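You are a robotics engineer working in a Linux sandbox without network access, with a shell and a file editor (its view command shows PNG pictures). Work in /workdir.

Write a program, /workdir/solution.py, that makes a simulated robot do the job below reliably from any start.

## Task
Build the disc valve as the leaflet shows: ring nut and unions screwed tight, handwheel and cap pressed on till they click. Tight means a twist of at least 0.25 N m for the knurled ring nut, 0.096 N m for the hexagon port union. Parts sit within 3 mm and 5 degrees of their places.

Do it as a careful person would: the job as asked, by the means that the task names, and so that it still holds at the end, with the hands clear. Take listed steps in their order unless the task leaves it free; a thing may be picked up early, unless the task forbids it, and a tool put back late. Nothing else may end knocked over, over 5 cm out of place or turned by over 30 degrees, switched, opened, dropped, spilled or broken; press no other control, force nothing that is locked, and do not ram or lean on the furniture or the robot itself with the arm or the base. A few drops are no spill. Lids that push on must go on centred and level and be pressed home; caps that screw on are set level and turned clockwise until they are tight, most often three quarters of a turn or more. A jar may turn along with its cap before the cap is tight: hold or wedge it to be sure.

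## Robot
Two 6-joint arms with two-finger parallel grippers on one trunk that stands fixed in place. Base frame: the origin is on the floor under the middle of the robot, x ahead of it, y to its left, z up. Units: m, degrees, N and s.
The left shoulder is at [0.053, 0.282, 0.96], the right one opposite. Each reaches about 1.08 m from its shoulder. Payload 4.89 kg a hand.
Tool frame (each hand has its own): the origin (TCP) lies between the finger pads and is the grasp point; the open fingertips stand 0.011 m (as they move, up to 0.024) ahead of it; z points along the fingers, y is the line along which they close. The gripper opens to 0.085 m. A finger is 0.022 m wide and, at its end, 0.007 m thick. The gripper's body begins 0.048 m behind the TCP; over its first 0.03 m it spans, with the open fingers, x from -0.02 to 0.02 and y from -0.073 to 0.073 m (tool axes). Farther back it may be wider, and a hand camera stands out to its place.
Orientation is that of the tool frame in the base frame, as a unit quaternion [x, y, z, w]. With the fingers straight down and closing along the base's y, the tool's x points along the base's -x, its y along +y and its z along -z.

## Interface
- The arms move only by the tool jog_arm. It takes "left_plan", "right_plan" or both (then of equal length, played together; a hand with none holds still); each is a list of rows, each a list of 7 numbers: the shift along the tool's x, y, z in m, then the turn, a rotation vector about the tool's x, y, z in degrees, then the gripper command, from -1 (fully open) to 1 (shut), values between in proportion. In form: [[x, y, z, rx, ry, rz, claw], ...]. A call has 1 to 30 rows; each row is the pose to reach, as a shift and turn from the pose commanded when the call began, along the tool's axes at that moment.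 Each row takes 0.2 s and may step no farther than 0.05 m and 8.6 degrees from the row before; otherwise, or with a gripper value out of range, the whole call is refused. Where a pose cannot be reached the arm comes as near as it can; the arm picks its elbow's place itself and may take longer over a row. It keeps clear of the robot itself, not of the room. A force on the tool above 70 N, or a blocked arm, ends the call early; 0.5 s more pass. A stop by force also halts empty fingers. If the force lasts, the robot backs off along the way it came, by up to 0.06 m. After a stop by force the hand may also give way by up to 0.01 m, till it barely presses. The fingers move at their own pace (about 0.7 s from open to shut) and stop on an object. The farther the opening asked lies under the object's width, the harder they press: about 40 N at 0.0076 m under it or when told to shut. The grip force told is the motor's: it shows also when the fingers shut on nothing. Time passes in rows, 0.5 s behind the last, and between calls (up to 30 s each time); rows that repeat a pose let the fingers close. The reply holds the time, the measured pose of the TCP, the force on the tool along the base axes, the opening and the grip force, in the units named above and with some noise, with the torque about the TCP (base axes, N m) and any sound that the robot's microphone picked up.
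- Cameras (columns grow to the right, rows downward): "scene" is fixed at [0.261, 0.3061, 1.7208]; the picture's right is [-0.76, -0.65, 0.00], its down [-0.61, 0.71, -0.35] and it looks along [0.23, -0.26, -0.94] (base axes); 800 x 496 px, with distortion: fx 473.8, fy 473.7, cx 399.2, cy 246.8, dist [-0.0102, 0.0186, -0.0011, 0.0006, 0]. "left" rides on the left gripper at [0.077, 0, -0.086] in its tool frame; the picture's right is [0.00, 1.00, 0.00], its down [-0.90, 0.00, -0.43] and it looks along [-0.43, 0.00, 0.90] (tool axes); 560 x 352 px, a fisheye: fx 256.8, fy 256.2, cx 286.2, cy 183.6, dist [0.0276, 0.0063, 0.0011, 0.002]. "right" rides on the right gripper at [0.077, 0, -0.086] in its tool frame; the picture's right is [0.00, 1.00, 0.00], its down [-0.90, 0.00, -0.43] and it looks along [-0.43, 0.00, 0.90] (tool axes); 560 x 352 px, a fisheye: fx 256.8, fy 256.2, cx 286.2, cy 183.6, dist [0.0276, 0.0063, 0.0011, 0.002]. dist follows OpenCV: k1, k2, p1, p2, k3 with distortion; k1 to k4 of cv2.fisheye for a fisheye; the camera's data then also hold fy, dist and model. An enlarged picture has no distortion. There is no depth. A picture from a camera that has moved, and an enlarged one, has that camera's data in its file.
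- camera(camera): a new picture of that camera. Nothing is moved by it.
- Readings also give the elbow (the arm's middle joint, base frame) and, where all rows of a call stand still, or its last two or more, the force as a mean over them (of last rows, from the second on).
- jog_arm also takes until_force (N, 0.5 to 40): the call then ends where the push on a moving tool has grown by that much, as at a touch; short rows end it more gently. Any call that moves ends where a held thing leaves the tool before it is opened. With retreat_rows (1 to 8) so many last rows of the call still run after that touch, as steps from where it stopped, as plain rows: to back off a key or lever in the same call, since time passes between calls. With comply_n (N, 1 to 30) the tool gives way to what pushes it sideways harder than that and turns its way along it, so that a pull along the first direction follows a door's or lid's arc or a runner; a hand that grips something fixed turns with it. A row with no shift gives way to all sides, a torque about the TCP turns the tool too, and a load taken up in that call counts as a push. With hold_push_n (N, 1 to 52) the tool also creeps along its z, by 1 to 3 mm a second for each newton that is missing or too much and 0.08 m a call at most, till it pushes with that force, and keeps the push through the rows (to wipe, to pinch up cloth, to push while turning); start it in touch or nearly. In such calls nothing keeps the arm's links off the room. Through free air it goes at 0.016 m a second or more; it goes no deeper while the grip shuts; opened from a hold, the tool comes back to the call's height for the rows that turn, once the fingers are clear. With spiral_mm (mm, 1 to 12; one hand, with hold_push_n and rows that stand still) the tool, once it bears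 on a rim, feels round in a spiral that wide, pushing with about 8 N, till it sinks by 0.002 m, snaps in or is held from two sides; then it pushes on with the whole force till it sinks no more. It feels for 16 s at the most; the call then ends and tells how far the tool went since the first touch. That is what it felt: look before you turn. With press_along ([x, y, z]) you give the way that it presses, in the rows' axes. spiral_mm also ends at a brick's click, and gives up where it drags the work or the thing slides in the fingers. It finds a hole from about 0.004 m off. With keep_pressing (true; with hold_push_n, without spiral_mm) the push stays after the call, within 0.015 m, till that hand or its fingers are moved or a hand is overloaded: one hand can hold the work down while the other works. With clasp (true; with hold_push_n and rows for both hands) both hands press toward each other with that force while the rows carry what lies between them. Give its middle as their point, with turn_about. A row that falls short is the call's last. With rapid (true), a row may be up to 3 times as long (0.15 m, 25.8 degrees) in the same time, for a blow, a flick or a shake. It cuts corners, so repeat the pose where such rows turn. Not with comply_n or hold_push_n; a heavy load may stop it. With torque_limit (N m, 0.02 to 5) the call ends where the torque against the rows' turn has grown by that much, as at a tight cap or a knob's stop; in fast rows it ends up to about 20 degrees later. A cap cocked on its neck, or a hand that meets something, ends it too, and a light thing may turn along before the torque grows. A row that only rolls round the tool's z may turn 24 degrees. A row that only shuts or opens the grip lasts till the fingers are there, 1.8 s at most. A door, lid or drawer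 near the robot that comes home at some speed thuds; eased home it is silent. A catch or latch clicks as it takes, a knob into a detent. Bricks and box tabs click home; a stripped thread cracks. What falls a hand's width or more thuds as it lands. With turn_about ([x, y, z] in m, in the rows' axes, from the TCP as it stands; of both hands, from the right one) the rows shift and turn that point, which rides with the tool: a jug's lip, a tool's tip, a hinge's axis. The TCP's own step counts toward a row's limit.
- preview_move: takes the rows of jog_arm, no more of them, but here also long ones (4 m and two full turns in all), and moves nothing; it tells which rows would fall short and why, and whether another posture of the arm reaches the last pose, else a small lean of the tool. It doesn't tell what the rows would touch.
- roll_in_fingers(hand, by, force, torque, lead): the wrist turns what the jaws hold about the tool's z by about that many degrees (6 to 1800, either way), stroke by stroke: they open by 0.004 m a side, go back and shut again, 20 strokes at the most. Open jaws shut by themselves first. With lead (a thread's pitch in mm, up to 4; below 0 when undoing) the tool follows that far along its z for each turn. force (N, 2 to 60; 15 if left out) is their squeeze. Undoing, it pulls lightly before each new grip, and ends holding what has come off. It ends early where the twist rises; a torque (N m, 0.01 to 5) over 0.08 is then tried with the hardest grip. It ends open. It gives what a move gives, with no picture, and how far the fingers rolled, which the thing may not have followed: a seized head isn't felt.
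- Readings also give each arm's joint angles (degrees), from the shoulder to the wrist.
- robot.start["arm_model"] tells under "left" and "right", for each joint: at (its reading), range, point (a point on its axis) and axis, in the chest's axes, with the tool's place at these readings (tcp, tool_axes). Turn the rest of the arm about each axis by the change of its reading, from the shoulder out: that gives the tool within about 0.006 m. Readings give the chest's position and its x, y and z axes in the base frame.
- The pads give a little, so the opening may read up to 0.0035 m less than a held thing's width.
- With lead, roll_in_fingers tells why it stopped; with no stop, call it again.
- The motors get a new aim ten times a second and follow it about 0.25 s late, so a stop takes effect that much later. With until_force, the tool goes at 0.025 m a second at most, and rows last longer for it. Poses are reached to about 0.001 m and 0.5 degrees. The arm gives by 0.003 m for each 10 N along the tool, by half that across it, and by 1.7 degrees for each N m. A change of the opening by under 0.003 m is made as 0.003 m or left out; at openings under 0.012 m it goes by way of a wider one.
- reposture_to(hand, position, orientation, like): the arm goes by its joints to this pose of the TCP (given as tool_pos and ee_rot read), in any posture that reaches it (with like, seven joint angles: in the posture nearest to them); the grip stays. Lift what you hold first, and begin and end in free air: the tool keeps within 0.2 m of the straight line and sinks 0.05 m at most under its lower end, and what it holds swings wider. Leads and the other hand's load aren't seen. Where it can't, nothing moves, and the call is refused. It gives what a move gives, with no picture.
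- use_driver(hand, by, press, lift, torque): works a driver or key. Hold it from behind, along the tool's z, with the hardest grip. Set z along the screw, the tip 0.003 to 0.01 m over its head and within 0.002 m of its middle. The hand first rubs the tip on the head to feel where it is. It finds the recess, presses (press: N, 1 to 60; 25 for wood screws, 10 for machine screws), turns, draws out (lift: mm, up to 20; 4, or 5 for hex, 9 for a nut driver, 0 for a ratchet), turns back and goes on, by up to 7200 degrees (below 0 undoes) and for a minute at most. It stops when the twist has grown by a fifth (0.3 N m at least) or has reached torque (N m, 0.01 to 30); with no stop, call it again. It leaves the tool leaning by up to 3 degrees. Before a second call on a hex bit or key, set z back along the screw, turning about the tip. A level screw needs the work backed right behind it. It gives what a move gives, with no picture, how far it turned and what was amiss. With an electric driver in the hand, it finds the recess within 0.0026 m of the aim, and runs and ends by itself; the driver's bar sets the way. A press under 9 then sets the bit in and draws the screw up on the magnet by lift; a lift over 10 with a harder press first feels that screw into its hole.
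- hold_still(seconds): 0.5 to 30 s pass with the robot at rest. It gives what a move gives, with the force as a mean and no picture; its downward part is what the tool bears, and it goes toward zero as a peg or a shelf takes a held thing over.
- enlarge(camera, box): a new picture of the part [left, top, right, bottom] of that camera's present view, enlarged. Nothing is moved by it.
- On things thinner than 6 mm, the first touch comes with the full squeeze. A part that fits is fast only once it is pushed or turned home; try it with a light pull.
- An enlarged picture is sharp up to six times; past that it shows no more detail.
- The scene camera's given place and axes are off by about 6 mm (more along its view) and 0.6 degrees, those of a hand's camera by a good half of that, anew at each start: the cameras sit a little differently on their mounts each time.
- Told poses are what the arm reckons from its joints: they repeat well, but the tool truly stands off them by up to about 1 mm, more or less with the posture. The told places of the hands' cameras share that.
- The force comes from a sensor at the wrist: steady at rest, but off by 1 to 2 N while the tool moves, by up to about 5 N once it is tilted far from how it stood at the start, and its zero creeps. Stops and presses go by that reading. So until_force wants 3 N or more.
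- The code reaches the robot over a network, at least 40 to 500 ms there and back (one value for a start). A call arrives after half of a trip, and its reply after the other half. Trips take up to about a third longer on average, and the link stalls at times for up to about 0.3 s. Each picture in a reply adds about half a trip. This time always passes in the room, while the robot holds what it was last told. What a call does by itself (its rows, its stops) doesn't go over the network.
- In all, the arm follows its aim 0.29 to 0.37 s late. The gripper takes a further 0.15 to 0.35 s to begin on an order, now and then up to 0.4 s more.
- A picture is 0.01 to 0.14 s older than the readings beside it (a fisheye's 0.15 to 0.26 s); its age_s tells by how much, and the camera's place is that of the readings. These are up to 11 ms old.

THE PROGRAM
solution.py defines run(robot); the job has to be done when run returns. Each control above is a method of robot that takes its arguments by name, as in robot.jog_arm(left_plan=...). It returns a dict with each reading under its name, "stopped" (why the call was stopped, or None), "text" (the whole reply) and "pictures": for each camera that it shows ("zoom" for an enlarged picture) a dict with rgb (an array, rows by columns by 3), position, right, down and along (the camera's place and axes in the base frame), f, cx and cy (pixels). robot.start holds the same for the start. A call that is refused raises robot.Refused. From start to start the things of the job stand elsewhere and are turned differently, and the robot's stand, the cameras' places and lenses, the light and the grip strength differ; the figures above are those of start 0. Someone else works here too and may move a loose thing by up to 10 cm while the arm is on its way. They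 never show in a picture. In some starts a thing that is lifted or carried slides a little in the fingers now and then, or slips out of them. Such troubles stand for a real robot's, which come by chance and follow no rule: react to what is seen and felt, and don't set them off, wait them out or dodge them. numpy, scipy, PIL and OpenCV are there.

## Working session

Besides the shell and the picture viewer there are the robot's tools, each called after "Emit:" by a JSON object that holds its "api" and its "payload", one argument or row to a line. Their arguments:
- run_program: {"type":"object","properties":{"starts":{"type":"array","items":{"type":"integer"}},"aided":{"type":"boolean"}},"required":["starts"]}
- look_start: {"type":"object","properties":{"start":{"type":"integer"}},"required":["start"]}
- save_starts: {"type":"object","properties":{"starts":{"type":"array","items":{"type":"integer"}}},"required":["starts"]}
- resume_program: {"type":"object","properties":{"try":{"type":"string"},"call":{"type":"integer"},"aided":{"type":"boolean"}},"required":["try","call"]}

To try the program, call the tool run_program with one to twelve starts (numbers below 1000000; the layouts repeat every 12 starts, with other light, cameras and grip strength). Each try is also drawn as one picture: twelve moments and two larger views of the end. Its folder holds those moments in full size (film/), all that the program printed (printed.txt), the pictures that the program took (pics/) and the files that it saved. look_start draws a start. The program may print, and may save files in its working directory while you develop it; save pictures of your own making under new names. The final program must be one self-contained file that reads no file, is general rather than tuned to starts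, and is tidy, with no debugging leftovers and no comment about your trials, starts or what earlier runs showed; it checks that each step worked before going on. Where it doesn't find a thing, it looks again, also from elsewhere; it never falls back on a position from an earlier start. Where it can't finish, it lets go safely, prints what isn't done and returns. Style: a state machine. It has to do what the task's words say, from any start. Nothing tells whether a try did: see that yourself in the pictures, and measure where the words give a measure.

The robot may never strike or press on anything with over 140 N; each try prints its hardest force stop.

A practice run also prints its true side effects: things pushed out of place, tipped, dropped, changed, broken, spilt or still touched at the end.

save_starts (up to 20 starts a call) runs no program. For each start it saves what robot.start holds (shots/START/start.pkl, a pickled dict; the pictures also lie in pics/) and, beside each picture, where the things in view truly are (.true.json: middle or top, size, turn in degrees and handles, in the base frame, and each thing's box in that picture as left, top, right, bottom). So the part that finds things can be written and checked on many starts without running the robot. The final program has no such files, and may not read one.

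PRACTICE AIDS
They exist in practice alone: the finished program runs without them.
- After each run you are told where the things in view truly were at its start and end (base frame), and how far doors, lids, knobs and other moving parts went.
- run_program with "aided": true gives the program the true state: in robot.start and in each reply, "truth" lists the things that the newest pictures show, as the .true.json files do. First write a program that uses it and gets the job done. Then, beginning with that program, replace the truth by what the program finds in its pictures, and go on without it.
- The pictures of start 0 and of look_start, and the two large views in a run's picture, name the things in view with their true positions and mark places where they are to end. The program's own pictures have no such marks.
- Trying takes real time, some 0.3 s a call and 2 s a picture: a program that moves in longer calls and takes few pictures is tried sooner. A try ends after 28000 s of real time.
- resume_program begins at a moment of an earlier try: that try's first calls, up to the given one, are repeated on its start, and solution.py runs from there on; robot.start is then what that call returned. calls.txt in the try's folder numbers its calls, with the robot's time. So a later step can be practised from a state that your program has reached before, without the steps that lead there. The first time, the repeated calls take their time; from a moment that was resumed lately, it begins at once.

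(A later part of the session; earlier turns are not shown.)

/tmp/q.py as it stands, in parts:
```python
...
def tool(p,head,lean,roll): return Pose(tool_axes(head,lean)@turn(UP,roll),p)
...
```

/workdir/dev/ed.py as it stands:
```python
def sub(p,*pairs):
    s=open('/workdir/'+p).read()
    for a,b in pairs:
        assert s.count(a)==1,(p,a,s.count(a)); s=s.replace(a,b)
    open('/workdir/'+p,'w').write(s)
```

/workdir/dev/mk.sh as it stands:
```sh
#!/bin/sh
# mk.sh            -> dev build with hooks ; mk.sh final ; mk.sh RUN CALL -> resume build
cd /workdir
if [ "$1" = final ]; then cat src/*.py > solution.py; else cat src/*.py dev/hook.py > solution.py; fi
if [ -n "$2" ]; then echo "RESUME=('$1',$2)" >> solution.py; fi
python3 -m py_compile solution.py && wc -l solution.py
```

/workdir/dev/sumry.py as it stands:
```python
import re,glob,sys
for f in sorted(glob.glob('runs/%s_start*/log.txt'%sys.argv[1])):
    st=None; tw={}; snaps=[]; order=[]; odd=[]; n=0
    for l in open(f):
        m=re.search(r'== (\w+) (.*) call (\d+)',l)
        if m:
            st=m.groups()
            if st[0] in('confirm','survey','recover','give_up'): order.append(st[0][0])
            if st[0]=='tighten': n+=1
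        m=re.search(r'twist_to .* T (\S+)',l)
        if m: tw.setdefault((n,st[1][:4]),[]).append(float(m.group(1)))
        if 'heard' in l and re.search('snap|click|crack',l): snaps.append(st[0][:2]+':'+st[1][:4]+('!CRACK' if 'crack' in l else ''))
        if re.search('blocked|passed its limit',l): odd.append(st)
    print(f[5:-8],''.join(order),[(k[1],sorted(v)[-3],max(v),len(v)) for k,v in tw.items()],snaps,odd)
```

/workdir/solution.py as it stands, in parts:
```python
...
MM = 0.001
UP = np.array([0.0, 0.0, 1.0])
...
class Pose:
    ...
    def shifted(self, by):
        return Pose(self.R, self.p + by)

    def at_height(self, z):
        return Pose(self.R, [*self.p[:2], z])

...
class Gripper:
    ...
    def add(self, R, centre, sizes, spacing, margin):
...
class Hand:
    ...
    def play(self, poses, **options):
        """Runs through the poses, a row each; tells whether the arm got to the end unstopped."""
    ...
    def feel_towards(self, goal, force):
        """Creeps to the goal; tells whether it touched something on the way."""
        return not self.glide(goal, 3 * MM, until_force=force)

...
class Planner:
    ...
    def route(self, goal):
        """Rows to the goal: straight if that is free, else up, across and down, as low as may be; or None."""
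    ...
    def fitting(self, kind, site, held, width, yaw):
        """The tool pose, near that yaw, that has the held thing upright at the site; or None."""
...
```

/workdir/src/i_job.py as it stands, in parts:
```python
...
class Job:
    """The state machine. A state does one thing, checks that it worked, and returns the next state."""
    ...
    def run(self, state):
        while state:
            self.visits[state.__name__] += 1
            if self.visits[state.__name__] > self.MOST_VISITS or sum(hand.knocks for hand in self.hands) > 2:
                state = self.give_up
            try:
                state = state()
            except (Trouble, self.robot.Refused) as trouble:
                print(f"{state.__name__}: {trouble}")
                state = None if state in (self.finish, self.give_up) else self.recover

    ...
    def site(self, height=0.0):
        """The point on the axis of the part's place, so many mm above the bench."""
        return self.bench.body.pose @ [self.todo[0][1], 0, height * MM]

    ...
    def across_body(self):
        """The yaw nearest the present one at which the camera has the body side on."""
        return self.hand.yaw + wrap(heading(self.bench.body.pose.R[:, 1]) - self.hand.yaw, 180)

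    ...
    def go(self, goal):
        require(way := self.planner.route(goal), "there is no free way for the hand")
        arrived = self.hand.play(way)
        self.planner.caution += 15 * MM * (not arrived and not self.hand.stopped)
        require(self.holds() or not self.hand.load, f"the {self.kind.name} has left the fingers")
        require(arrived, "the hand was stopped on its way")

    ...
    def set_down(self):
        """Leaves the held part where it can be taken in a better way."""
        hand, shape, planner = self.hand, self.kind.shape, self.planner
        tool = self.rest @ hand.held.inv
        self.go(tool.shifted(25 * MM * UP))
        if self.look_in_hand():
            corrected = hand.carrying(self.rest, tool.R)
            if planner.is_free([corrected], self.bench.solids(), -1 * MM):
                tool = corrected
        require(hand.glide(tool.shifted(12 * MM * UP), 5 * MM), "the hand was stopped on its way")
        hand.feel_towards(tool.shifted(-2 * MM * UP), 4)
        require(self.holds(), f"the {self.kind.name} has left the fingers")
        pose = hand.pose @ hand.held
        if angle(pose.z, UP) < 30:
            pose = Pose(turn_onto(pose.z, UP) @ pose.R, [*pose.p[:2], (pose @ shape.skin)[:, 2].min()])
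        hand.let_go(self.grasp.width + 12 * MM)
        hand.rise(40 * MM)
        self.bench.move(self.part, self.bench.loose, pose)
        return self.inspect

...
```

Emit:
{"api": "run_program", "payload": {
  "starts": [91,92,93,94,95,96,97,98],
  "aided": true
}}

```text
start 91: the program ran to its end; ended at 960 s after 486 calls; force stops 0; side effects: none; picture: runs/034_start91/film.png
truly, at the start (base frame, m): blue valve body middle [0.485, 0.019, 0.759], turned -139.0 degrees; white valve seat middle [0.444, 0.122, 0.755], turned 139.0 degrees; slotted valve spindle middle [0.515, -0.172, 0.781], turned -29.0 degrees; bronze thrust bearing middle [0.412, 0.079, 0.763], turned -83.0 degrees; brass valve bonnet middle [0.567, -0.128, 0.771], turned 143.0 degrees; knurled ring nut middle [0.57, -0.03, 0.763], turned 60.0 degrees; hexagon port union middle [0.406, 0.191, 0.748], turned 32.0 degrees; hexagon port union middle [0.356, 0.141, 0.748], turned 24.0 degrees; red valve handwheel middle [0.359, 0.005, 0.765], turned 178.0 degrees; white handwheel cap middle [0.275, 0.045, 0.748], turned 79.0 degrees; black kit board middle [0.542, -0.099, 0.748], turned -140.0 degrees; disc valve leaflet middle [0.742, -0.162, 0.873], turned -135.0 degrees; steel plug gauge middle [0.512, 0.194, 0.78], turned 169.0 degrees; steel ring gauge middle [0.584, 0.273, 0.751], turned -121.0 degrees; wooden gauge case middle [0.669, 0.1, 0.753], turned -135.0 degrees; black kit board middle [0.383, 0.055, 0.748], turned -136.0 degrees
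truly, at the end (base frame, m): blue valve body middle [0.49, 0.017, 0.759], turned -149.0 degrees; white valve seat middle [0.49, 0.017, 0.761], turned 175.0 degrees; slotted valve spindle middle [0.49, 0.017, 0.791], turned -10.0 degrees; bronze thrust bearing middle [0.49, 0.017, 0.777], turned -102.0 degrees; brass valve bonnet middle [0.49, 0.017, 0.787], turned 146.0 degrees; knurled ring nut middle [0.49, 0.017, 0.78], turned 18.0 degrees; hexagon port union middle [0.536, 0.045, 0.771], turned 69.0 degrees; hexagon port union middle [0.443, -0.01, 0.771], turned -156.0 degrees; red valve handwheel middle [0.49, 0.017, 0.822], turned 165.0 degrees; white handwheel cap middle [0.49, 0.017, 0.833], turned 82.0 degrees; black kit board middle [0.383, 0.055, 0.748], turned -136.0 degrees; black kit board middle [0.542, -0.099, 0.748], turned -140.0 degrees; steel plug gauge middle [0.512, 0.194, 0.78], turned 169.0 degrees; wooden gauge case middle [0.669, 0.1, 0.753], turned -135.0 degrees; disc valve leaflet middle [0.742, -0.162, 0.873], turned -135.0 degrees; steel ring gauge middle [0.584, 0.273, 0.751], turned -121.0 degrees
The valve is built.
clock 960.1 calls 486 real 2050 rss 373

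start 92: the program ran to its end; ended at 1526 s after 660 calls; force stops 0; side effects: none; picture: runs/034_start92/film.png
truly, at the start (base frame, m): blue valve body middle [0.505, -0.351, 0.759], turned -179.0 degrees; white valve seat middle [0.614, -0.495, 0.761], turned 5.0 degrees; slotted valve spindle middle [0.45, -0.5, 0.781], turned -69.0 degrees; bronze thrust bearing middle [0.418, -0.274, 0.747], turned 166.0 degrees; brass valve bonnet middle [0.518, -0.5, 0.771], turned 103.0 degrees; knurled ring nut middle [0.584, -0.427, 0.763], turned 19.0 degrees; hexagon port union middle [0.612, -0.288, 0.748], turned 170.0 degrees; hexagon port union middle [0.645, -0.226, 0.748], turned 12.0 degrees; red valve handwheel middle [0.584, -0.216, 0.765], turned 57.0 degrees; white handwheel cap middle [0.473, -0.175, 0.748], turned 108.0 degrees; black kit board middle [0.518, -0.462, 0.748], turned 180.0 degrees; black kit board middle [0.518, -0.235, 0.748], turned -180.0 degrees; disc valve leaflet middle [0.61, -0.64, 0.873], turned 180.0 degrees; steel plug gauge middle [0.699, -0.225, 0.78], turned 124.0 degrees
truly, at the end (base frame, m): blue valve body middle [0.506, -0.349, 0.759], turned 175.0 degrees; white valve seat middle [0.506, -0.349, 0.761], turned 72.0 degrees; slotted valve spindle middle [0.506, -0.349, 0.791], turned -76.0 degrees; bronze thrust bearing middle [0.506, -0.35, 0.777], turned -178.0 degrees; brass valve bonnet middle [0.506, -0.35, 0.787], turned 97.0 degrees; knurled ring nut middle [0.506, -0.349, 0.78], turned 44.0 degrees; hexagon port union middle [0.452, -0.344, 0.771], turned -125.0 degrees; hexagon port union middle [0.56, -0.354, 0.771], turned 175.0 degrees; red valve handwheel middle [0.506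, -0.349, 0.822], turned 70.0 degrees; white handwheel cap middle [0.506, -0.349, 0.834], turned 106.0 degrees; black kit board middle [0.518, -0.235, 0.748], turned 180.0 degrees; black kit board middle [0.518, -0.462, 0.748], turned 180.0 degrees; steel plug gauge middle [0.699, -0.225, 0.78], turned 124.0 degrees; wooden gauge case middle [0.744, -0.402, 0.753], turned 180.0 degrees; disc valve leaflet middle [0.61, -0.64, 0.873], turned 180.0 degrees; steel ring gauge middle [0.806, -0.22, 0.751], turned -166.0 degrees
set_down: the port union has left the fingers
place: the port union has left the fingers
set_down: the port union has left the fingers
The valve is built.
clock 1525.3 calls 660 real 2981 rss 534

start 93: the program ran to its end; ended at 951 s after 498 calls; force stops 0; side effects: none; picture: runs/034_start93/film.png
truly, at the start (base frame, m): blue valve body middle [0.532, 0.059, 0.759], turned -135.0 degrees; white valve seat middle [0.629, 0.058, 0.761], turned 175.0 degrees; slotted valve spindle middle [0.588, -0.1, 0.781], turned -28.0 degrees; bronze thrust bearing middle [0.478, 0.079, 0.747], turned 135.0 degrees; brass valve bonnet middle [0.58, 0.003, 0.771], turned 30.0 degrees; knurled ring nut middle [0.422, 0.185, 0.756], turned 177.0 degrees; hexagon port union middle [0.524, 0.144, 0.748], turned 57.0 degrees; hexagon port union middle [0.44, -0.007, 0.748], turned 119.0 degrees; red valve handwheel middle [0.539, -0.046, 0.765], turned 58.0 degrees; white handwheel cap middle [0.513, 0.262, 0.748], turned -73.0 degrees; disc valve leaflet middle [0.815, -0.095, 0.873], turned -134.0 degrees; black kit board middle [0.614, -0.026, 0.748], turned -139.0 degrees; steel plug gauge middle [0.583, 0.265, 0.78], turned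 169.0 degrees; steel ring gauge middle [0.655, 0.344, 0.751], turned -121.0 degrees; wooden gauge case middle [0.74, 0.171, 0.753], turned -135.0 degrees; black kit board middle [0.453, 0.145, 0.748], turned -142.0 degrees
truly, at the end (base frame, m): blue valve body middle [0.534, 0.056, 0.759], turned -145.0 degrees; white valve seat middle [0.534, 0.057, 0.761], turned 104.0 degrees; slotted valve spindle middle [0.534, 0.057, 0.791], turned -31.0 degrees; bronze thrust bearing middle [0.534, 0.056, 0.777], turned 153.0 degrees; brass valve bonnet middle [0.534, 0.056, 0.787], turned 16.0 degrees; knurled ring nut middle [0.534, 0.056, 0.78], turned -39.0 degrees; hexagon port union middle [0.578, 0.088, 0.771], turned -165.0 degrees; hexagon port union middle [0.489, 0.025, 0.771], turned -136.0 degrees; red valve handwheel middle [0.534, 0.057, 0.822], turned 50.0 degrees; white handwheel cap middle [0.534, 0.056, 0.834], turned -84.0 degrees; black kit board middle [0.614, -0.026, 0.748], turned -139.0 degrees; black kit board middle [0.453, 0.145, 0.748], turned -142.0 degrees; steel plug gauge middle [0.583, 0.265, 0.78], turned 169.0 degrees; wooden gauge case middle [0.74, 0.171, 0.753], turned -135.0 degrees; disc valve leaflet middle [0.815, -0.095, 0.873], turned -134.0 degrees; steel ring gauge middle [0.655, 0.344, 0.751], turned -121.0 degrees
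The valve is built.
clock 951.0 calls 498 real 2108 rss 370

start 94: the program ran to its end; ended at 1049 s after 533 calls; force stops 0; side effects: none; picture: runs/034_start94/film.png
truly, at the start (base frame, m): blue valve body middle [0.532, 0.059, 0.759], turned -135.0 degrees; white valve seat middle [0.482, -0.041, 0.745], turned 45.0 degrees; slotted valve spindle middle [0.601, -0.106, 0.781], turned -24.0 degrees; bronze thrust bearing middle [0.55, 0.226, 0.747], turned -48.0 degrees; brass valve bonnet middle [0.649, -0.058, 0.771], turned 148.0 degrees; knurled ring nut middle [0.607, 0.033, 0.763], turned -146.0 degrees; hexagon port union middle [0.505, 0.168, 0.748], turned 145.0 degrees; hexagon port union middle [0.395, 0.171, 0.748], turned -59.0 degrees; red valve handwheel middle [0.549, -0.055, 0.765], turned 61.0 degrees; white handwheel cap middle [0.414, 0.025, 0.748], turned 121.0 degrees; steel plug gauge middle [0.583, 0.264, 0.78], turned 169.0 degrees; disc valve leaflet middle [0.812, -0.096, 0.873], turned -135.0 degrees; black kit board middle [0.622, -0.031, 0.748], turned -135.0 degrees; black kit board middle [0.439, 0.158, 0.748], turned -134.0 degrees; steel ring gauge middle [0.655, 0.344, 0.751], turned -121.0 degrees; wooden gauge case middle [0.74, 0.171, 0.753], turned -135.0 degrees
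truly, at the end (base frame, m): blue valve body middle [0.535, 0.059, 0.759], turned -138.0 degrees; white valve seat middle [0.535, 0.059, 0.761], turned -20.0 degrees; slotted valve spindle middle [0.536, 0.059, 0.791], turned -23.0 degrees; bronze thrust bearing middle [0.536, 0.059, 0.777], turned -123.0 degrees; brass valve bonnet middle [0.536, 0.059, 0.787], turned 151.0 degrees; knurled ring nut middle [0.535, 0.059, 0.78], turned -55.0 degrees; hexagon port union middle [0.495, 0.023, 0.771], turned -143.0 degrees; hexagon port union middle [0.576, 0.095, 0.771], turned 41.0 degrees; red valve handwheel middle [0.536, 0.059, 0.822], turned 59.0 degrees; white handwheel cap middle [0.536, 0.059, 0.834], turned 123.0 degrees; black kit board middle [0.622, -0.031, 0.748], turned -135.0 degrees; black kit board middle [0.44, 0.158, 0.748], turned -134.0 degrees; steel plug gauge middle [0.583, 0.264, 0.78], turned 169.0 degrees; wooden gauge case middle [0.74, 0.171, 0.753], turned -135.0 degrees; disc valve leaflet middle [0.812, -0.096, 0.873], turned -135.0 degrees; steel ring gauge middle [0.655, 0.344, 0.751], turned -121.0 degrees
confirm: the port union is not where it was
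inspect: the ring nut is not where it was
The valve is built.
clock 1049.4 calls 533 real 2358 rss 518

start 95: the program ran to its end; ended at 936 s after 474 calls; force stops 0; side effects: none; picture: runs/034_start95/film.png
truly, at the start (base frame, m): blue valve body middle [0.477, 0.027, 0.759], turned 54.0 degrees; white valve seat middle [0.627, -0.08, 0.761], turned -25.0 degrees; slotted valve spindle middle [0.53, -0.177, 0.781], turned -24.0 degrees; bronze thrust bearing middle [0.329, 0.072, 0.747], turned -105.0 degrees; brass valve bonnet middle [0.578, -0.128, 0.771], turned 148.0 degrees; knurled ring nut middle [0.576, -0.017, 0.763], turned -8.0 degrees; hexagon port union middle [0.37, 0.102, 0.748], turned 155.0 degrees; hexagon port union middle [0.402, 0.16, 0.748], turned -55.0 degrees; red valve handwheel middle [0.36, -0.013, 0.765], turned -142.0 degrees; white handwheel cap middle [0.457, 0.183, 0.748], turned -72.0 degrees; steel plug gauge middle [0.512, 0.194, 0.78], turned 169.0 degrees; steel ring gauge middle [0.584, 0.273, 0.751], turned -121.0 degrees; disc valve leaflet middle [0.742, -0.162, 0.873], turned -135.0 degrees; wooden gauge case middle [0.669, 0.101, 0.753], turned -135.0 degrees; black kit board middle [0.552, -0.102, 0.748], turned -135.0 degrees; black kit board middle [0.391, 0.059, 0.748], turned -135.0 degrees
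truly, at the end (base frame, m): blue valve body middle [0.48, 0.027, 0.759], turned 47.0 degrees; white valve seat middle [0.481, 0.027, 0.761], turned -80.0 degrees; slotted valve spindle middle [0.481, 0.027, 0.791], turned -36.0 degrees; bronze thrust bearing middle [0.481, 0.027, 0.777], turned -107.0 degrees; brass valve bonnet middle [0.48, 0.027, 0.787], turned 137.0 degrees; knurled ring nut middle [0.48, 0.027, 0.78], turned 123.0 degrees; hexagon port union middle [0.444, -0.012, 0.771], turned -157.0 degrees; hexagon port union middle [0.517, 0.067, 0.771], turned -142.0 degrees; red valve handwheel middle [0.481, 0.027, 0.822], turned -118.0 degrees; white handwheel cap middle [0.481, 0.027, 0.834], turned -87.0 degrees; black kit board middle [0.391, 0.059, 0.748], turned -135.0 degrees; steel plug gauge middle [0.512, 0.194, 0.78], turned 169.0 degrees; black kit board middle [0.552, -0.102, 0.748], turned -135.0 degrees; wooden gauge case middle [0.669, 0.101, 0.753], turned -135.0 degrees; disc valve leaflet middle [0.742, -0.162, 0.873], turned -135.0 degrees; steel ring gauge middle [0.584, 0.273, 0.751], turned -121.0 degrees
The valve is built.
clock 936.1 calls 474 real 2099 rss 372

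start 96: the program ran to its end; ended at 1067 s after 489 calls; force stops 0; side effects: none; picture: runs/034_start96/film.png
truly, at the start (base frame, m): blue valve body middle [0.514, 0.05, 0.759], turned -134.0 degrees; white valve seat middle [0.604, 0.021, 0.761], turned 126.0 degrees; slotted valve spindle middle [0.566, -0.141, 0.781], turned -24.0 degrees; bronze thrust bearing middle [0.423, 0.047, 0.763], turned -79.0 degrees; brass valve bonnet middle [0.614, -0.093, 0.771], turned 148.0 degrees; knurled ring nut middle [0.363, 0.124, 0.747], turned 145.0 degrees; hexagon port union middle [0.431, 0.141, 0.749], turned 135.0 degrees; hexagon port union middle [0.314, 0.056, 0.748], turned 37.0 degrees; red valve handwheel middle [0.484, -0.091, 0.765], turned 135.0 degrees; white handwheel cap middle [0.474, 0.213, 0.748], turned 29.0 degrees; disc valve leaflet middle [0.778, -0.127, 0.873], turned -135.0 degrees; steel plug gauge middle [0.547, 0.229, 0.78], turned 169.0 degrees; black kit board middle [0.587, -0.066, 0.748], turned -135.0 degrees; steel ring gauge middle [0.619, 0.308, 0.751], turned -121.0 degrees; black kit board middle [0.434, 0.088, 0.748], turned -135.0 degrees; wooden gauge case middle [0.704, 0.136, 0.753], turned -135.0 degrees
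truly, at the end (base frame, m): blue valve body middle [0.518, 0.05, 0.759], turned -141.0 degrees; white valve seat middle [0.518, 0.05, 0.761], turned 61.0 degrees; slotted valve spindle middle [0.518, 0.05, 0.791], turned -32.0 degrees; bronze thrust bearing middle [0.518, 0.05, 0.777], turned -80.0 degrees; brass valve bonnet middle [0.518, 0.05, 0.787], turned 152.0 degrees; knurled ring nut middle [0.518, 0.05, 0.78], turned -65.0 degrees; hexagon port union middle [0.476, 0.016, 0.771], turned 177.0 degrees; hexagon port union middle [0.559, 0.084, 0.771], turned -142.0 degrees; red valve handwheel middle [0.518, 0.05, 0.822], turned 143.0 degrees; white handwheel cap middle [0.518, 0.05, 0.834], turned 26.0 degrees; black kit board middle [0.434, 0.088, 0.748], turned -135.0 degrees; black kit board middle [0.587, -0.066, 0.748], turned -135.0 degrees; steel plug gauge middle [0.547, 0.229, 0.78], turned 169.0 degrees; wooden gauge case middle [0.704, 0.136, 0.753], turned -135.0 degrees; disc valve leaflet middle [0.778, -0.127, 0.873], turned -135.0 degrees; steel ring gauge middle [0.619, 0.308, 0.751], turned -121.0 degrees
The valve is built.
clock 1066.8 calls 489 real 2215 rss 374

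start 97: the program ran to its end; ended at 1379 s after 548 calls; force stops 0; side effects: none; picture: runs/034_start97/film.png
truly, at the start (base frame, m): blue valve body middle [0.492, 0.002, 0.759], turned -134.0 degrees; white valve seat middle [0.662, -0.045, 0.761], turned -25.0 degrees; slotted valve spindle middle [0.566, -0.141, 0.781], turned -24.0 degrees; bronze thrust bearing middle [0.56, -0.044, 0.763], turned -129.0 degrees; brass valve bonnet middle [0.554, 0.11, 0.757], turned -101.0 degrees; knurled ring nut middle [0.609, 0.005, 0.763], turned 64.0 degrees; hexagon port union middle [0.367, 0.005, 0.748], turned -103.0 degrees; hexagon port union middle [0.593, 0.077, 0.748], turned 162.0 degrees; red valve handwheel middle [0.489, -0.093, 0.765], turned -138.0 degrees; white handwheel cap middle [0.348, 0.111, 0.748], turned 160.0 degrees; steel plug gauge middle [0.547, 0.229, 0.78], turned 169.0 degrees; black kit board middle [0.441, 0.09, 0.748], turned -138.0 degrees; wooden gauge case middle [0.704, 0.136, 0.753], turned -135.0 degrees; steel ring gauge middle [0.619, 0.308, 0.751], turned -121.0 degrees; black kit board middle [0.587, -0.066, 0.748], turned -135.0 degrees; disc valve leaflet middle [0.778, -0.127, 0.873], turned -135.0 degrees
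truly, at the end (base frame, m): blue valve body middle [0.492, 0.005, 0.759], turned -136.0 degrees; white valve seat middle [0.492, 0.005, 0.761], turned 17.0 degrees; slotted valve spindle middle [0.492, 0.005, 0.791], turned -26.0 degrees; bronze thrust bearing middle [0.492, 0.005, 0.777], turned -127.0 degrees; brass valve bonnet middle [0.492, 0.005, 0.787], turned 145.0 degrees; knurled ring nut middle [0.492, 0.005, 0.78], turned -97.0 degrees; hexagon port union middle [0.453, -0.033, 0.771], turned -117.0 degrees; hexagon port union middle [0.531, 0.042, 0.771], turned -85.0 degrees; red valve handwheel middle [0.492, 0.005, 0.822], turned -151.0 degrees; white handwheel cap middle [0.492, 0.005, 0.833], turned 161.0 degrees; black kit board middle [0.441, 0.09, 0.748], turned -138.0 degrees; black kit board middle [0.587, -0.066, 0.748], turned -135.0 degrees; steel plug gauge middle [0.547, 0.229, 0.78], turned 169.0 degrees; wooden gauge case middle [0.704, 0.136, 0.753], turned -135.0 degrees; disc valve leaflet middle [0.778, -0.127, 0.873], turned -135.0 degrees; steel ring gauge middle [0.619, 0.308, 0.751], turned -121.0 degrees
set_down: the port union has left the fingers
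confirm: the port union is not where it was
confirm: the port union is not where it was
The valve is built.
clock 1378.9 calls 548 real 2838 rss 543

start 98: the program ran to its end; ended at 985 s after 487 calls; force stops 0; side effects: none; picture: runs/034_start98/film.png
truly, at the start (base frame, m): blue valve body middle [0.47, -0.007, 0.759], turned -136.0 degrees; white valve seat middle [0.626, -0.081, 0.761], turned -25.0 degrees; slotted valve spindle middle [0.53, -0.177, 0.781], turned -24.0 degrees; bronze thrust bearing middle [0.307, 0.057, 0.747], turned -110.0 degrees; brass valve bonnet middle [0.578, -0.129, 0.771], turned 148.0 degrees; knurled ring nut middle [0.564, -0.011, 0.763], turned 42.0 degrees; hexagon port union middle [0.356, 0.123, 0.748], turned 27.0 degrees; hexagon port union middle [0.474, 0.079, 0.748], turned -35.0 degrees; red valve handwheel middle [0.432, 0.155, 0.758], turned -54.0 degrees; white handwheel cap middle [0.369, -0.049, 0.748], turned 61.0 degrees; steel ring gauge middle [0.584, 0.273, 0.751], turned -121.0 degrees; steel plug gauge middle [0.512, 0.194, 0.78], turned 169.0 degrees; wooden gauge case middle [0.669, 0.1, 0.753], turned -135.0 degrees; disc valve leaflet middle [0.742, -0.162, 0.873], turned -135.0 degrees; black kit board middle [0.552, -0.102, 0.748], turned -135.0 degrees; black kit board middle [0.391, 0.059, 0.748], turned -135.0 degrees
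truly, at the end (base frame, m): blue valve body middle [0.469, -0.006, 0.759], turned -139.0 degrees; white valve seat middle [0.469, -0.006, 0.761], turned 12.0 degrees; slotted valve spindle middle [0.469, -0.006, 0.791], turned -30.0 degrees; bronze thrust bearing middle [0.469, -0.006, 0.777], turned -108.0 degrees; brass valve bonnet middle [0.469, -0.006, 0.787], turned 152.0 degrees; knurled ring nut middle [0.469, -0.006, 0.78], turned 72.0 degrees; hexagon port union middle [0.509, 0.029, 0.771], turned -84.0 degrees; hexagon port union middle [0.428, -0.041, 0.771], turned 97.0 degrees; red valve handwheel middle [0.469, -0.006, 0.822], turned 28.0 degrees; white handwheel cap middle [0.469, -0.006, 0.834], turned 54.0 degrees; black kit board middle [0.391, 0.059, 0.748], turned -135.0 degrees; black kit board middle [0.552, -0.102, 0.748], turned -135.0 degrees; steel plug gauge middle [0.512, 0.194, 0.78], turned 169.0 degrees; wooden gauge case middle [0.669, 0.1, 0.753], turned -135.0 degrees; disc valve leaflet middle [0.742, -0.162, 0.873], turned -135.0 degrees; steel ring gauge middle [0.584, 0.273, 0.751], turned -121.0 degrees
The valve is built.
clock 985.3 calls 487 real 2169 rss 373
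```

```bash
cd /workdir; python3 dev/sumry.py 034; for s in 94 97 92; do echo "--- $s"; grep -v "screw\|twist_to\|bear_down\|  body True\|part True\|    f0\|    f1" runs/034_start$s/log.txt | grep -B5 -A9 "TROUBLE" | cut -c1-230 | head -75; done
```

```text
034_start91 sc [('ring', 0.43, 0.56, 9), ('port', 0.167, 0.238, 23), ('port', 0.165, 0.175, 14)] ['pr:hand', 'pr:cap'] []
034_start92 sccrscrsrsc [('ring', 0.403, 0.682, 13), ('port', 0.16, 0.17, 19), ('port', 0.16, 0.17, 17)] ['pr:hand', 'pl:cap'] []
034_start93 scc [('ring', 0.415, 0.575, 13), ('port', 0.168, 0.198, 17), ('port', 0.165, 0.195, 8)] ['pr:hand', 'pl:cap'] []
034_start94 sccrsrs [('ring', 0.402, 0.503, 11), ('port', 0.165, 0.165, 10), ('port', 0.16, 0.19, 17)] ['pr:hand', 'pl:cap'] []
034_start95 s [('ring', 0.415, 0.495, 9), ('port', 0.165, 0.235, 18), ('port', 0.16, 0.17, 15)] ['pr:hand', 'pl:cap'] []
034_start96 sc [('ring', 0.44, 0.6, 10), ('port', 0.175, 0.265, 13), ('port', 0.163, 0.242, 22)] ['pr:hand', 'pl:cap'] []
034_start97 scrscrscrs [('ring', 0.383, 0.393, 10), ('port', 0.168, 0.188, 12), ('port', 0.16, 0.17, 15)] ['pr:hand', 'pr:cap'] []
034_start98 scc [('ring', 0.378, 0.487, 11), ('port', 0.163, 0.173, 15), ('port', 0.16, 0.17, 14)] ['pr:hand', 'pl:cap'] []
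--- 94
  55.4     suspect ('0.29', array([623.9, 187.4, 769.9]), 94, ' true d[118.9  19.4  21.9] tilt 90', 'f008')
  55.4 == confirm seat call 27 real 204 rss 371
  91.0     close 0.51 f009 moved [-2.6  0.9  0.5] tilt 90 foot -0.1  true d[0.4 0.  0.2] tilt 90
  91.0 == confirm seat call 31 real 242 rss 371
 100.2     close 0.11 f010 moved [12.3  1.1  0.3] tilt 90 foot 22.0  true d[131.2  20.5  22.2] tilt 90
 100.2 TROUBLE the port union is not where it was
 100.2 == recover seat call 35 real 303 rss 371
 133.0 == survey seat call 37 real 333 rss 371
 140.9     stock eaflet 65, e body 71, e case 84,  board 70,  board 48, dwheel 56, bonnet 55,  gauge 69, ng nut 84, seat 61, pindle 54, earing 55,  gauge 54, cap 63,  union 38,  union 43
 140.9 == inspect seat call 47 real 365 rss 517
 159.0     close 0.65 f012 moved [0.6 0.4 1.6] tilt 0 foot 0.5  true d[ 0.   0.  -0.2] tilt 0
 159.0     plan w36+14 lean 0 fit
 159.0 == pick seat call 52 real 386 rss 517
 162.1     pick 0.71 [ 0.1  0.2 -0.2] f013
 165.3     feel False [-0.2 -0.1 -0. ] F [-0.5 -0.2  0.1]
--
 276.2     plan w54+14 lean 0 fit
 276.2 == pick ring nut call 128 real 593 rss 517
 279.6     pick 0.06 [ 0.1 -0.3  0. ] f037
 279.6 == inspect ring nut call 131 real 599 rss 517
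 283.5     close 0.29 f038 moved [-12.1 -38.9   4.3] tilt 18 foot 12.0  true d[-44.7  43.4   2.9] tilt 0
 283.5 TROUBLE the ring nut is not where it was
 283.5 == recover ring nut call 135 real 632 rss 518
 310.3 == survey ring nut call 137 real 654 rss 518
 317.5     stock eaflet 65, e body 66, e case 84,  board 70,  board 47, dwheel 57,  gauge 66, ng nut 78,  gauge 56, cap 67,  union 35,  union 41
 317.5 == inspect ring nut call 147 real 677 rss 518
 328.7     close 0.75 f040 moved [-0.2 -0.   0.7] tilt 0 foot 15.9  true d[ 0.2 -0.3 -0.7] tilt 0
 328.7     plan w54+14 lean 0 fit
 328.7 == pick ring nut call 151 real 691 rss 518
 330.5     pick 0.67 [-0.1  0.2  0.2] f041
 334.0     feel False [ 0.3  0.1 -0.5] F [-0.7  0.  -0.5]
--- 97
 622.4     pick 0.37 [ 0.  0. -0.] f055
 626.8     feel False [0.7 0.1 0.3] F [-2.9 -1.8 -2.5]
 628.8 == set_down port union call 236 real 1312 rss 371
 633.9    ! jog_arm stopped in row 22 (right hand): the held thing left the tool; the commanded pose is now the measured one
 633.9     short go set_down [0.7 0.1]
 633.9 TROUBLE the port union has left the fingers
 633.9 == recover port union call 237 real 1321 rss 371
 639.1 == survey port union call 240 real 1329 rss 371
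 654.0     stock eaflet 68, e body 72, e case 87,  board 72,  board 58, dwheel 60,  gauge 58,  gauge 48, cap 48,  union 36,  union 22
 654.0 == confirm port union call 250 real 1368 rss 517
 669.9     close 0.17 f057 moved [-17.5  27.2  -1.4] tilt 85 foot -4.2  true d[-77.3 164.5 -24. ] tilt 0
 669.9 TROUBLE the port union is not where it was
 669.9 == recover port union call 254 real 1419 rss 520
 703.9 == survey port union call 256 real 1448 rss 520
 716.9     stock eaflet 68, e body 72, e case 88,  board 76,  board 51, dwheel 58,  gauge 59,  gauge 46, cap 50,  union 40,  union 23
 716.9 == confirm port union call 266 real 1483 rss 531
 732.1     close 0.24 f059 moved [-18.6  19.6   5.9] tilt 90 foot 6.6  true d[-116.4   63.4  -13.5] tilt 0
 732.1 TROUBLE the port union is not where it was
 732.1 == recover port union call 270 real 1534 rss 531
 766.0 == survey port union call 272 real 1572 rss 531
 776.0     stock eaflet 64, e body 73, e case 78,  board 76,  board 50, dwheel 54,  gauge 59,  gauge 0, cap 49,  union 41,  union 50
 776.0 == inspect port union call 282 real 1616 rss 541
 801.3     close 0.57 f061 moved [-0.3  0.3 -1.6] tilt 0 foot 15.7  true d[0.3 0.1 0.2] tilt 0
 801.3     plan w13+14 lean 0 fit
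 801.3 == pick port union call 286 real 1648 rss 541
 807.0     pick 0.64 [-0.1 -0.2  0. ] f062
 807.0     pick 0.45 [ 0. -0. -0.] f063
--- 92
 796.6     pick 0.35 [ 0.1  0.  -0.1] f079
 800.8     feel False [ 0.4 -0.4 -0.2] F [-0.1  0.3 -0.2]
 802.4 == set_down port union call 347 real 1685 rss 383
 804.0    ! jog_arm stopped in row 4 (right hand): the held thing left the tool; the commanded pose is now the measured one
 804.0     short go set_down [91.8 50. ]
 804.0 TROUBLE the port union has left the fingers
 804.0 == recover port union call 348 real 1689 rss 383
 809.0 == survey port union call 351 real 1694 rss 383
 819.9     stock eaflet 58, e body 72, e case 86,  board 73,  board 54, dwheel 56,  gauge 60,  gauge 44, cap 51,  union 35
 819.9 == confirm port union call 361 real 1722 rss 510
 835.4     close 0.49 f081 moved [ 3.8  0.2 -0.5] tilt 90 foot -0.2  true d[ 0.3 -0.6  0.3] tilt 90
 835.4 == inspect port union call 365 real 1740 rss 510
 845.1     close 0.51 f082 moved [ 0.  -0.  -0.2] tilt 90 foot -0.4  true d[ 0.4 -0.6  0.1] tilt 90
 845.1     plan w27+14 lean 0 rest tilt 90
 845.1 == pick port union call 369 real 1760 rss 511
--
 930.7     pick 0.39 [ 0.1 -0.1 -0. ] f092
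 935.1     feel False [-0.4  0.  -0.1] F [0.  0.1 0. ]
 936.9 == place port union call 404 real 1877 rss 511
 939.9    ! jog_arm stopped in row 11 (right hand): the held thing left the tool; the commanded pose is now the measured one
 939.9     short go place [ 57.2 169.7]
 939.9 TROUBLE the port union has left the fingers
 939.9 == recover port union call 405 real 1880 rss 511
 945.4 == survey port union call 408 real 1886 rss 511
 955.8     stock eaflet 57, e body 71, e case 87,  board 74,  board 53, dwheel 56,  gauge 57,  gauge 49, cap 50,  union 44
 955.8 == inspect port union call 418 real 1911 rss 533
 970.8     close 0.53 f094 moved [ 0.4 -0.5 -0.2] tilt 90 foot -0.2  true d[-0.1 -0.1  0.3] tilt 90
 970.8     plan w20+14 lean 0 rest tilt 90
 970.8 == pick port union call 422 real 1933 rss 534
 983.9     pick 0.56 [-0.1  0.6 -0.1] f095
 983.9     pick 0.50 [ 0.1 -0.  -0.1] f096
--
1016.2     pick 0.40 [-0.  -0.  -0.1] f100
1020.6     feel False [0.  0.3 0.3] F [ 0.2  1.3 -2.1]
1022.4 == set_down port union call 442 real 2000 rss 534
1024.7    ! jog_arm stopped in row 7 (right hand): the held thing left the tool; the commanded pose is now the measured one
1024.7     short go set_down [25.5 86.8]
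1024.7 TROUBLE the port union has left the fingers
1024.7 == recover port union call 443 real 2003 rss 534
1029.7 == survey port union call 446 real 2008 rss 534
1040.3     stock eaflet 57, e body 73, e case 86,  board 73,  board 54, dwheel 55,  gauge 56,  gauge 47, cap 54,  union 37
1040.3 == confirm port union call 456 real 2037 rss 534
1055.5     close 0.48 f102 moved [-0.1 -0.8 -0.2] tilt 90 foot -0.6  true d[-0.4 -0.8 -0.1] tilt 90
1055.5 == inspect port union call 460 real 2060 rss 534
1067.8     close 0.45 f103 moved [0.2 0.2 0.2] tilt 90 foot -0.4  true d[-0.2 -0.6  0. ] tilt 90
1067.8     plan w24+10 lean 0 rest tilt 90
1067.8 == pick port union call 464 real 2091 rss 534
```

```bash
cd /workdir; dev/mk.sh final; cat src/b_kin.py; python3 - <<'EOF'
import ast,re,collections
s=open('/workdir/solution.py').read(); t=ast.parse(s)
words=collections.Counter(re.findall(r'[A-Za-z_]\w*',s))
names=set()
for n in ast.walk(t):
    if isinstance(n,(ast.FunctionDef,ast.ClassDef)): names.add(n.name)
    elif isinstance(n,ast.Name) and isinstance(n.ctx,ast.Store): names.add(n.id)
    elif isinstance(n,ast.Attribute) and isinstance(n.ctx,ast.Store): names.add(n.attr)
    elif isinstance(n,ast.arg): names.add(n.arg)
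    elif isinstance(n,ast.alias): names.add(n.asname or n.name)
print('once:',[n for n in names if words[n]<2])
# locals stored but never loaded
for f in ast.walk(t):
    if isinstance(f,ast.FunctionDef):
        st={n.id for n in ast.walk(f) if isinstance(n,ast.Name) and isinstance(n.ctx,ast.Store)}|{a.arg for a in f.args.args}
        ld={n.id for n in ast.walk(f) if isinstance(n,ast.Name) and isinstance(n.ctx,ast.Load)}
        if st-ld-{'_','self'}: print(f.name,st-ld-{'_','self'})
at={n.attr for n in ast.walk(t) if isinstance(n,ast.Attribute) and isinstance(n.ctx,ast.Load)}
print('attrs never read:',{n.attr for n in ast.walk(t) if isinstance(n,ast.Attribute) and isinstance(n.ctx,ast.Store)}-at)
print('long:',[i+1 for i,l in enumerate(s.split('\n')) if len(l)>120])
EOF
grep -n -i "truth\|debug\|trial\|start [0-9]\|run [0-9]\|open(\|pickle\|todo:\|fixme\|imwrite\|sleep" solution.py; grep -n "print(" solution.py; grep -n "#" solution.py | cut -c1-170
```

```text
2304 solution.py

# ---------------------------------------------------------------- the robot's shape

def signed_angle(a, b, axis):
    """Degrees from a to b about the axis; a and b are square to it."""
    return np.degrees(np.arctan2(np.sum(np.cross(a, b) * axis, -1), np.sum(a * b, -1)))


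class Linkage:
    """Closed-form inverse kinematics of one arm, in the posture that it has at the start."""

    UPPER_ARM = 8  # so many of the link spheres make up the upper arm

    def __init__(self, start, side):
        model = start["arm_model"][side]
        used = [k for k, axis in enumerate(model["axis"]) if norm(axis) > 0.5]
        chest = Pose(np.array(start["chest axes"]).T, start["chest position"])
        self.used = used
        self.home = np.array(model["at"])[used]
        self.limits = np.array(model["range"])[used]
        self.axes = unit(np.array(model["axis"])[used] @ chest.R.T)
        self.points = chest @ np.array(model["point"])[used]
        tool = chest @ Pose(np.array(model["tool_axes"]).T, model["tcp"])
        a, p = self.axes, self.points
        wrist = p[5] + a[5] * ((p[4] - p[5]) @ a[5])
        self.tool_length = (tool.p - wrist) @ tool.z
        self.roll_sign = np.sign(a[5] @ tool.z)
        self.roll_home = signed_angle(a[4], tool.R[:, 0], a[5])
        self.wrist_link = (wrist - p[4]) @ a[4]
        self.wrist_sign = np.sign(a[4] @ np.cross(a[1], tool.z))
        self.bend_home = signed_angle(a[1], tool.z, a[4])
        self.offsets = (p[[1, 2, 4]] - p[0]) @ a[1]
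        flat = lambda v: v - a[1] * (v @ a[1])
        self.upper, self.fore = flat(p[2] - p[1]), flat(p[3] - p[2])

    def solve(self, poses):
        """Joint angles, margin to the limits (degrees; below 0: out of reach) and link spheres."""
        a, base = self.axes, self.points[0]
        tcp, R = np.array([q.p for q in poses]), np.array([q.R for q in poses])
        z = R[:, :, 2]
        wrist = tcp - self.tool_length * z
        radial = np.hypot(*(wrist - base)[:, :2].T)
        bearing = (np.arctan2(*(wrist - base)[:, 1::-1].T)
                   - np.arcsin(np.clip(self.offsets[2] / radial, -1, 1)))
        ahead = np.stack([np.cos(bearing), np.sin(bearing), 0 * bearing], 1)
        side = np.cross(UP, ahead)
        fifth = self.wrist_sign * unit(np.cross(side, z))
        knuckle = wrist - self.wrist_link * fifth
        x, height = np.sum((knuckle - base) * ahead, 1), (knuckle - base)[:, 2]
        span, l1, l2 = np.hypot(x, height), norm(self.upper), norm(self.fore)
        spread = np.arccos(np.clip((span ** 2 + l1 ** 2 - l2 ** 2) / (2 * span * l1), -1, 1))
        fold = np.arccos(np.clip((span ** 2 - l1 ** 2 - l2 ** 2) / (2 * l1 * l2), -1, 1))
        pitch = np.arctan2(x, height) - spread
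        along = lambda t: np.sin(t)[:, None] * ahead + np.cos(t)[:, None] * UP
        upper, fore = l1 * along(pitch), l2 * along(pitch + fold)
        flip = np.sign(a[3] @ a[1])
        change = np.stack([
            signed_angle(a[1], side, a[0]),
            signed_angle(UP, upper, side) - signed_angle(UP, self.upper, a[1]),
            np.degrees(fold) - signed_angle(self.upper, self.fore, a[1]),
            flip * (signed_angle(fore, fifth, side) - signed_angle(self.fore, a[4], a[1])),
            signed_angle(side, z, fifth) - self.bend_home,
            signed_angle(fifth, R[:, :, 0], self.roll_sign * z) - self.roll_home], 1)
        middle = self.limits.mean(1)
        joints = middle + wrap(self.home + change - middle)
        margin = np.minimum(joints - self.limits[:, 0], self.limits[:, 1] - joints).min(1)
        straight = np.degrees(np.arcsin(np.clip(np.linalg.norm(np.cross(side, z), axis=1), 0, 1)))
        margin = np.minimum.reduce([margin, straight - 12, np.degrees(fold) - 15,
                                    500 * (radial - abs(self.offsets[2]) - 0.05)])
        shoulder = base + self.offsets[0] * side
        elbow = base + self.offsets[1] * side + upper
        outward = -np.sign(self.offsets[2]) * side
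        links = [(shoulder, shoulder + upper, 0.062, self.UPPER_ARM), (shoulder + upper, elbow, 0.068, 3),
                 (elbow, elbow + fore, 0.048, 10), (elbow + fore + 0.02 * outward, knuckle, 0.05, 4),
                 (knuckle - 0.02 * np.sign(self.wrist_link) * fifth, wrist, 0.05, 4),
                 (wrist - 0.02 * z, wrist + 0.07 * z, 0.046, 4)]
        centres = np.stack([p + s * (q - p) for p, q, _, n in links for s in np.linspace(0, 1, n)], 1)
        radii = np.concatenate([[r] * n for _, _, r, n in links])
        return joints, margin, centres, radii

once: ['__matmul__']
edges {'eye'}
attrs never read: {'used'}
long: []
2007:        if not self.todo:
1810:                print(f"{state.__name__}: {trouble}")
2131:            print(f"place: the {kind.name} does not go in")
2285:        print("The valve is built.")
2290:        print("Not done:", ", ".join(kind.name for kind, _ in self.todo))
27:# ---------------------------------------------------------------- geometry
129:# ---------------------------------------------------------------- the robot's shape
139:    UPPER_ARM = 8  # so many of the link spheres make up the upper arm
209:# ---------------------------------------------------------------- shapes
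210:# Every shape has a middle, a size (the radius of a ball round it), a signed distance to its
211:# surface, and the edges that a camera sees of it. Dimensions are given in mm.
307:    UPENDED = Pose(turn([1, 0, 0], 180), 24 * MM * UP)  # end for end, with the hexagon where it was
510:# ---------------------------------------------------------------- pictures and edge fitting
512:FINE = [1.2, 0.7, 0.4, 0.25]  # how far (mm) edges are sought in the rounds of a close fit
545:        self.black, self.masks = None, {}  # the tints of the kit boards here, and which pixels pass which test
838:# ---------------------------------------------------------------- the kit
852:    lying: float = 90.0  # the tilt at which it lies on its side
853:    steady: float = 24.0  # the tilt from which it safely drops onto its foot
854:    hold: tuple = ()  # its width where the fingers take it from above, and their tips' height on it
855:    bands: tuple = ()  # (width, from height, to height) where it can be pinched from the side
856:    entry: float = 0.0  # its foot's height above the bench where it meets the valve,
857:    let_go: float = 0.0  # where the fingers have to leave it,
858:    home: float = 0.0  # and where it belongs
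859:    pitch: float = 0.0  # of its thread
860:    wrench: tuple = ()  # like hold, for the last twist
861:    twist: float = 0.0  # the torque (N m) that it gets then
862:    press: tuple = ()  # the opening of the fingers that push it home, and their force in N
911:BERTH = Turned([(0, 30), (17, 30), (17, 87), (0, 87)])  # given to the plug gauge, which a light touch would topple
920:# ---------------------------------------------------------------- one arm with its gripper and camera
941:        self.load = self.held = None  # the shape in the fingers, and its pose in the tool frame
1100:# ---------------------------------------------------------------- what stands on the bench
1129:        self.seen_at = None  # where it was before it was lost
1130:        self.doubtful = True  # whether it is lost, or only a faint sight speaks for its pose
1141:    LEVEL = [5, 5, 0.1, 0.02, 0.02, 3]  # the slack of a thing that stands flat on the bench top
1148:        self.black = None  # the tints of the kit boards
1149:        self.fitted = []  # their poses are in the body's frame
1150:        self.decoys = []  # (kind, pose) of what looked like a thing from afar, but not from near by
1151:        self.walls = []  # the room is taken to end where the leaflet leans back to
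1152:        self.footholds = [body.p[:2]]  # places that are known to be over the bench top
1323:        for view in views:  # the hand's shadow falls into close views, so any lightness passes there
1348:        if score < thing.kind.sure + 0.15:  # it may lean on something, or lie on the valve
1353:        if thing.kind is UNION:  # it may be the other way round, or lie on a flat of its hexagon
1405:# ---------------------------------------------------------------- planning grasps and moves
1431:        self.caution = 0.0  # room that the arm's links keep on top of the usual
1432:        self.tried = []  # tool poses of grasps that are not to be made again
1781:# ---------------------------------------------------------------- the job
1786:    MOST_VISITS = 30  # to one state within one step of the leaflet
1795:        self.searches = 0  # surveys since a part was last found
1797:        self.rest = None  # where the held part is set down
1798:        self.chances = 0  # how often it is still offered to the valve before that
1799:        self.secured = False  # whether it has been felt to be tight or pressed home
1800:        self.way_back = None  # of the other hand, while that is at the valve
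1813:    # ------------------------------------------------------------ helpers
1921:    # ------------------------------------------------------------ states
```

```bash
cd /workdir; cat > /tmp/e4.py <<'EOF'
exec(open('/workdir/dev/ed.py').read())
sub('src/b_kin.py',("        self.used = used\n",""))
sub('src/i_job.py',
('''            except (Trouble, self.robot.Refused) as trouble:''','''            except (Trouble, self.robot.Refused, ValueError, cv2.error) as trouble:'''),
('''            tool = self.rest @ hand.held.inv
            self.go(tool.shifted(25 * MM * UP))
            hand.feel_towards(tool.shifted(-5 * MM * UP), 4)
''','''            if way := self.planner.route((self.rest @ hand.held.inv).shifted(25 * MM * UP)):
                hand.play(way)
            hand.feel_towards(hand.pose.at_height(self.bench.top), 4)
'''))
EOF
python3 /tmp/e4.py; grep -n "== place seat\|== check seat" runs/034_start95/log.txt; C=$(grep -m1 -o "== place seat call [0-9]*" runs/034_start95/log.txt | grep -o "[0-9]*$"); dev/mk.sh 034_start95 $C; cat >> solution.py <<'EOF'
def place(s):
    s.go(s.planner.fitting(s.kind,s.site(),s.hand.held,s.grasp.width,s.across_body()).shifted(60*MM*UP)); return s.give_up
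Job.place=place
EOF
python3 -m py_compile solution.py; echo $C
```

```text
21:  86.4 == place seat call 36 real 205 rss 364
25:  97.8 == check seat call 43 real 228 rss 364
2438 solution.py
36
```

Emit:
{"api": "resume_program", "payload": {
  "try": "034_start95",
  "call": 36,
  "aided": true
}}

```text
start 95: the program ran to its end; ended at 102 s after 6 calls; force stops 0; side effects: none; picture: runs/035_start95/film.png
truly, at the start (base frame, m): blue valve body middle [0.477, 0.027, 0.759], turned 54.0 degrees; white valve seat middle [0.627, -0.08, 0.761], turned -25.0 degrees; slotted valve spindle middle [0.53, -0.177, 0.781], turned -24.0 degrees; bronze thrust bearing middle [0.329, 0.072, 0.747], turned -105.0 degrees; brass valve bonnet middle [0.578, -0.128, 0.771], turned 148.0 degrees; knurled ring nut middle [0.576, -0.017, 0.763], turned -8.0 degrees; hexagon port union middle [0.37, 0.102, 0.748], turned 155.0 degrees; hexagon port union middle [0.402, 0.16, 0.748], turned -55.0 degrees; red valve handwheel middle [0.36, -0.013, 0.765], turned -142.0 degrees; white handwheel cap middle [0.457, 0.183, 0.748], turned -72.0 degrees; steel plug gauge middle [0.512, 0.194, 0.78], turned 169.0 degrees; steel ring gauge middle [0.584, 0.273, 0.751], turned -121.0 degrees; disc valve leaflet middle [0.742, -0.162, 0.873], turned -135.0 degrees; wooden gauge case middle [0.669, 0.101, 0.753], turned -135.0 degrees; black kit board middle [0.552, -0.102, 0.748], turned -135.0 degrees; black kit board middle [0.391, 0.059, 0.748], turned -135.0 degrees
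truly, at the end (base frame, m): blue valve body middle [0.477, 0.027, 0.759], turned 54.0 degrees; white valve seat middle [0.626, -0.081, 0.761], turned -25.0 degrees; slotted valve spindle middle [0.53, -0.177, 0.781], turned -24.0 degrees; bronze thrust bearing middle [0.329, 0.072, 0.747], turned -105.0 degrees; brass valve bonnet middle [0.578, -0.128, 0.771], turned 148.0 degrees; knurled ring nut middle [0.576, -0.017, 0.763], turned -8.0 degrees; hexagon port union middle [0.37, 0.102, 0.748], turned 155.0 degrees; hexagon port union middle [0.402, 0.16, 0.748], turned -55.0 degrees; red valve handwheel middle [0.36, -0.013, 0.765], turned -142.0 degrees; white handwheel cap middle [0.457, 0.183, 0.748], turned -72.0 degrees; disc valve leaflet middle [0.742, -0.162, 0.873], turned -135.0 degrees; black kit board middle [0.552, -0.102, 0.748], turned -135.0 degrees; wooden gauge case middle [0.669, 0.101, 0.753], turned -135.0 degrees; black kit board middle [0.391, 0.059, 0.748], turned -135.0 degrees; steel plug gauge middle [0.512, 0.194, 0.78], turned 169.0 degrees; steel ring gauge middle [0.584, 0.273, 0.751], turned -121.0 degrees
Not done: seat, spindle, bearing, bonnet, ring nut, port union, port union, handwheel, cap
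clock 102.2 calls 42 real 94 rss 125
```

```bash
cd /workdir; dev/mk.sh final; tail -5 solution.py; md5sum solution.py; cp solution.py /tmp/final_036.py; rm -rf /tmp/src_036; cp -r src /tmp/src_036; ls runs | grep -c "start1[01][0-9]$"
```

```text
2303 solution.py


def run(robot):
    job = Job(robot)
    job.run(job.find_body)
2c6d12beee507cfc9c1dfc9dd32ee978  solution.py
0
```

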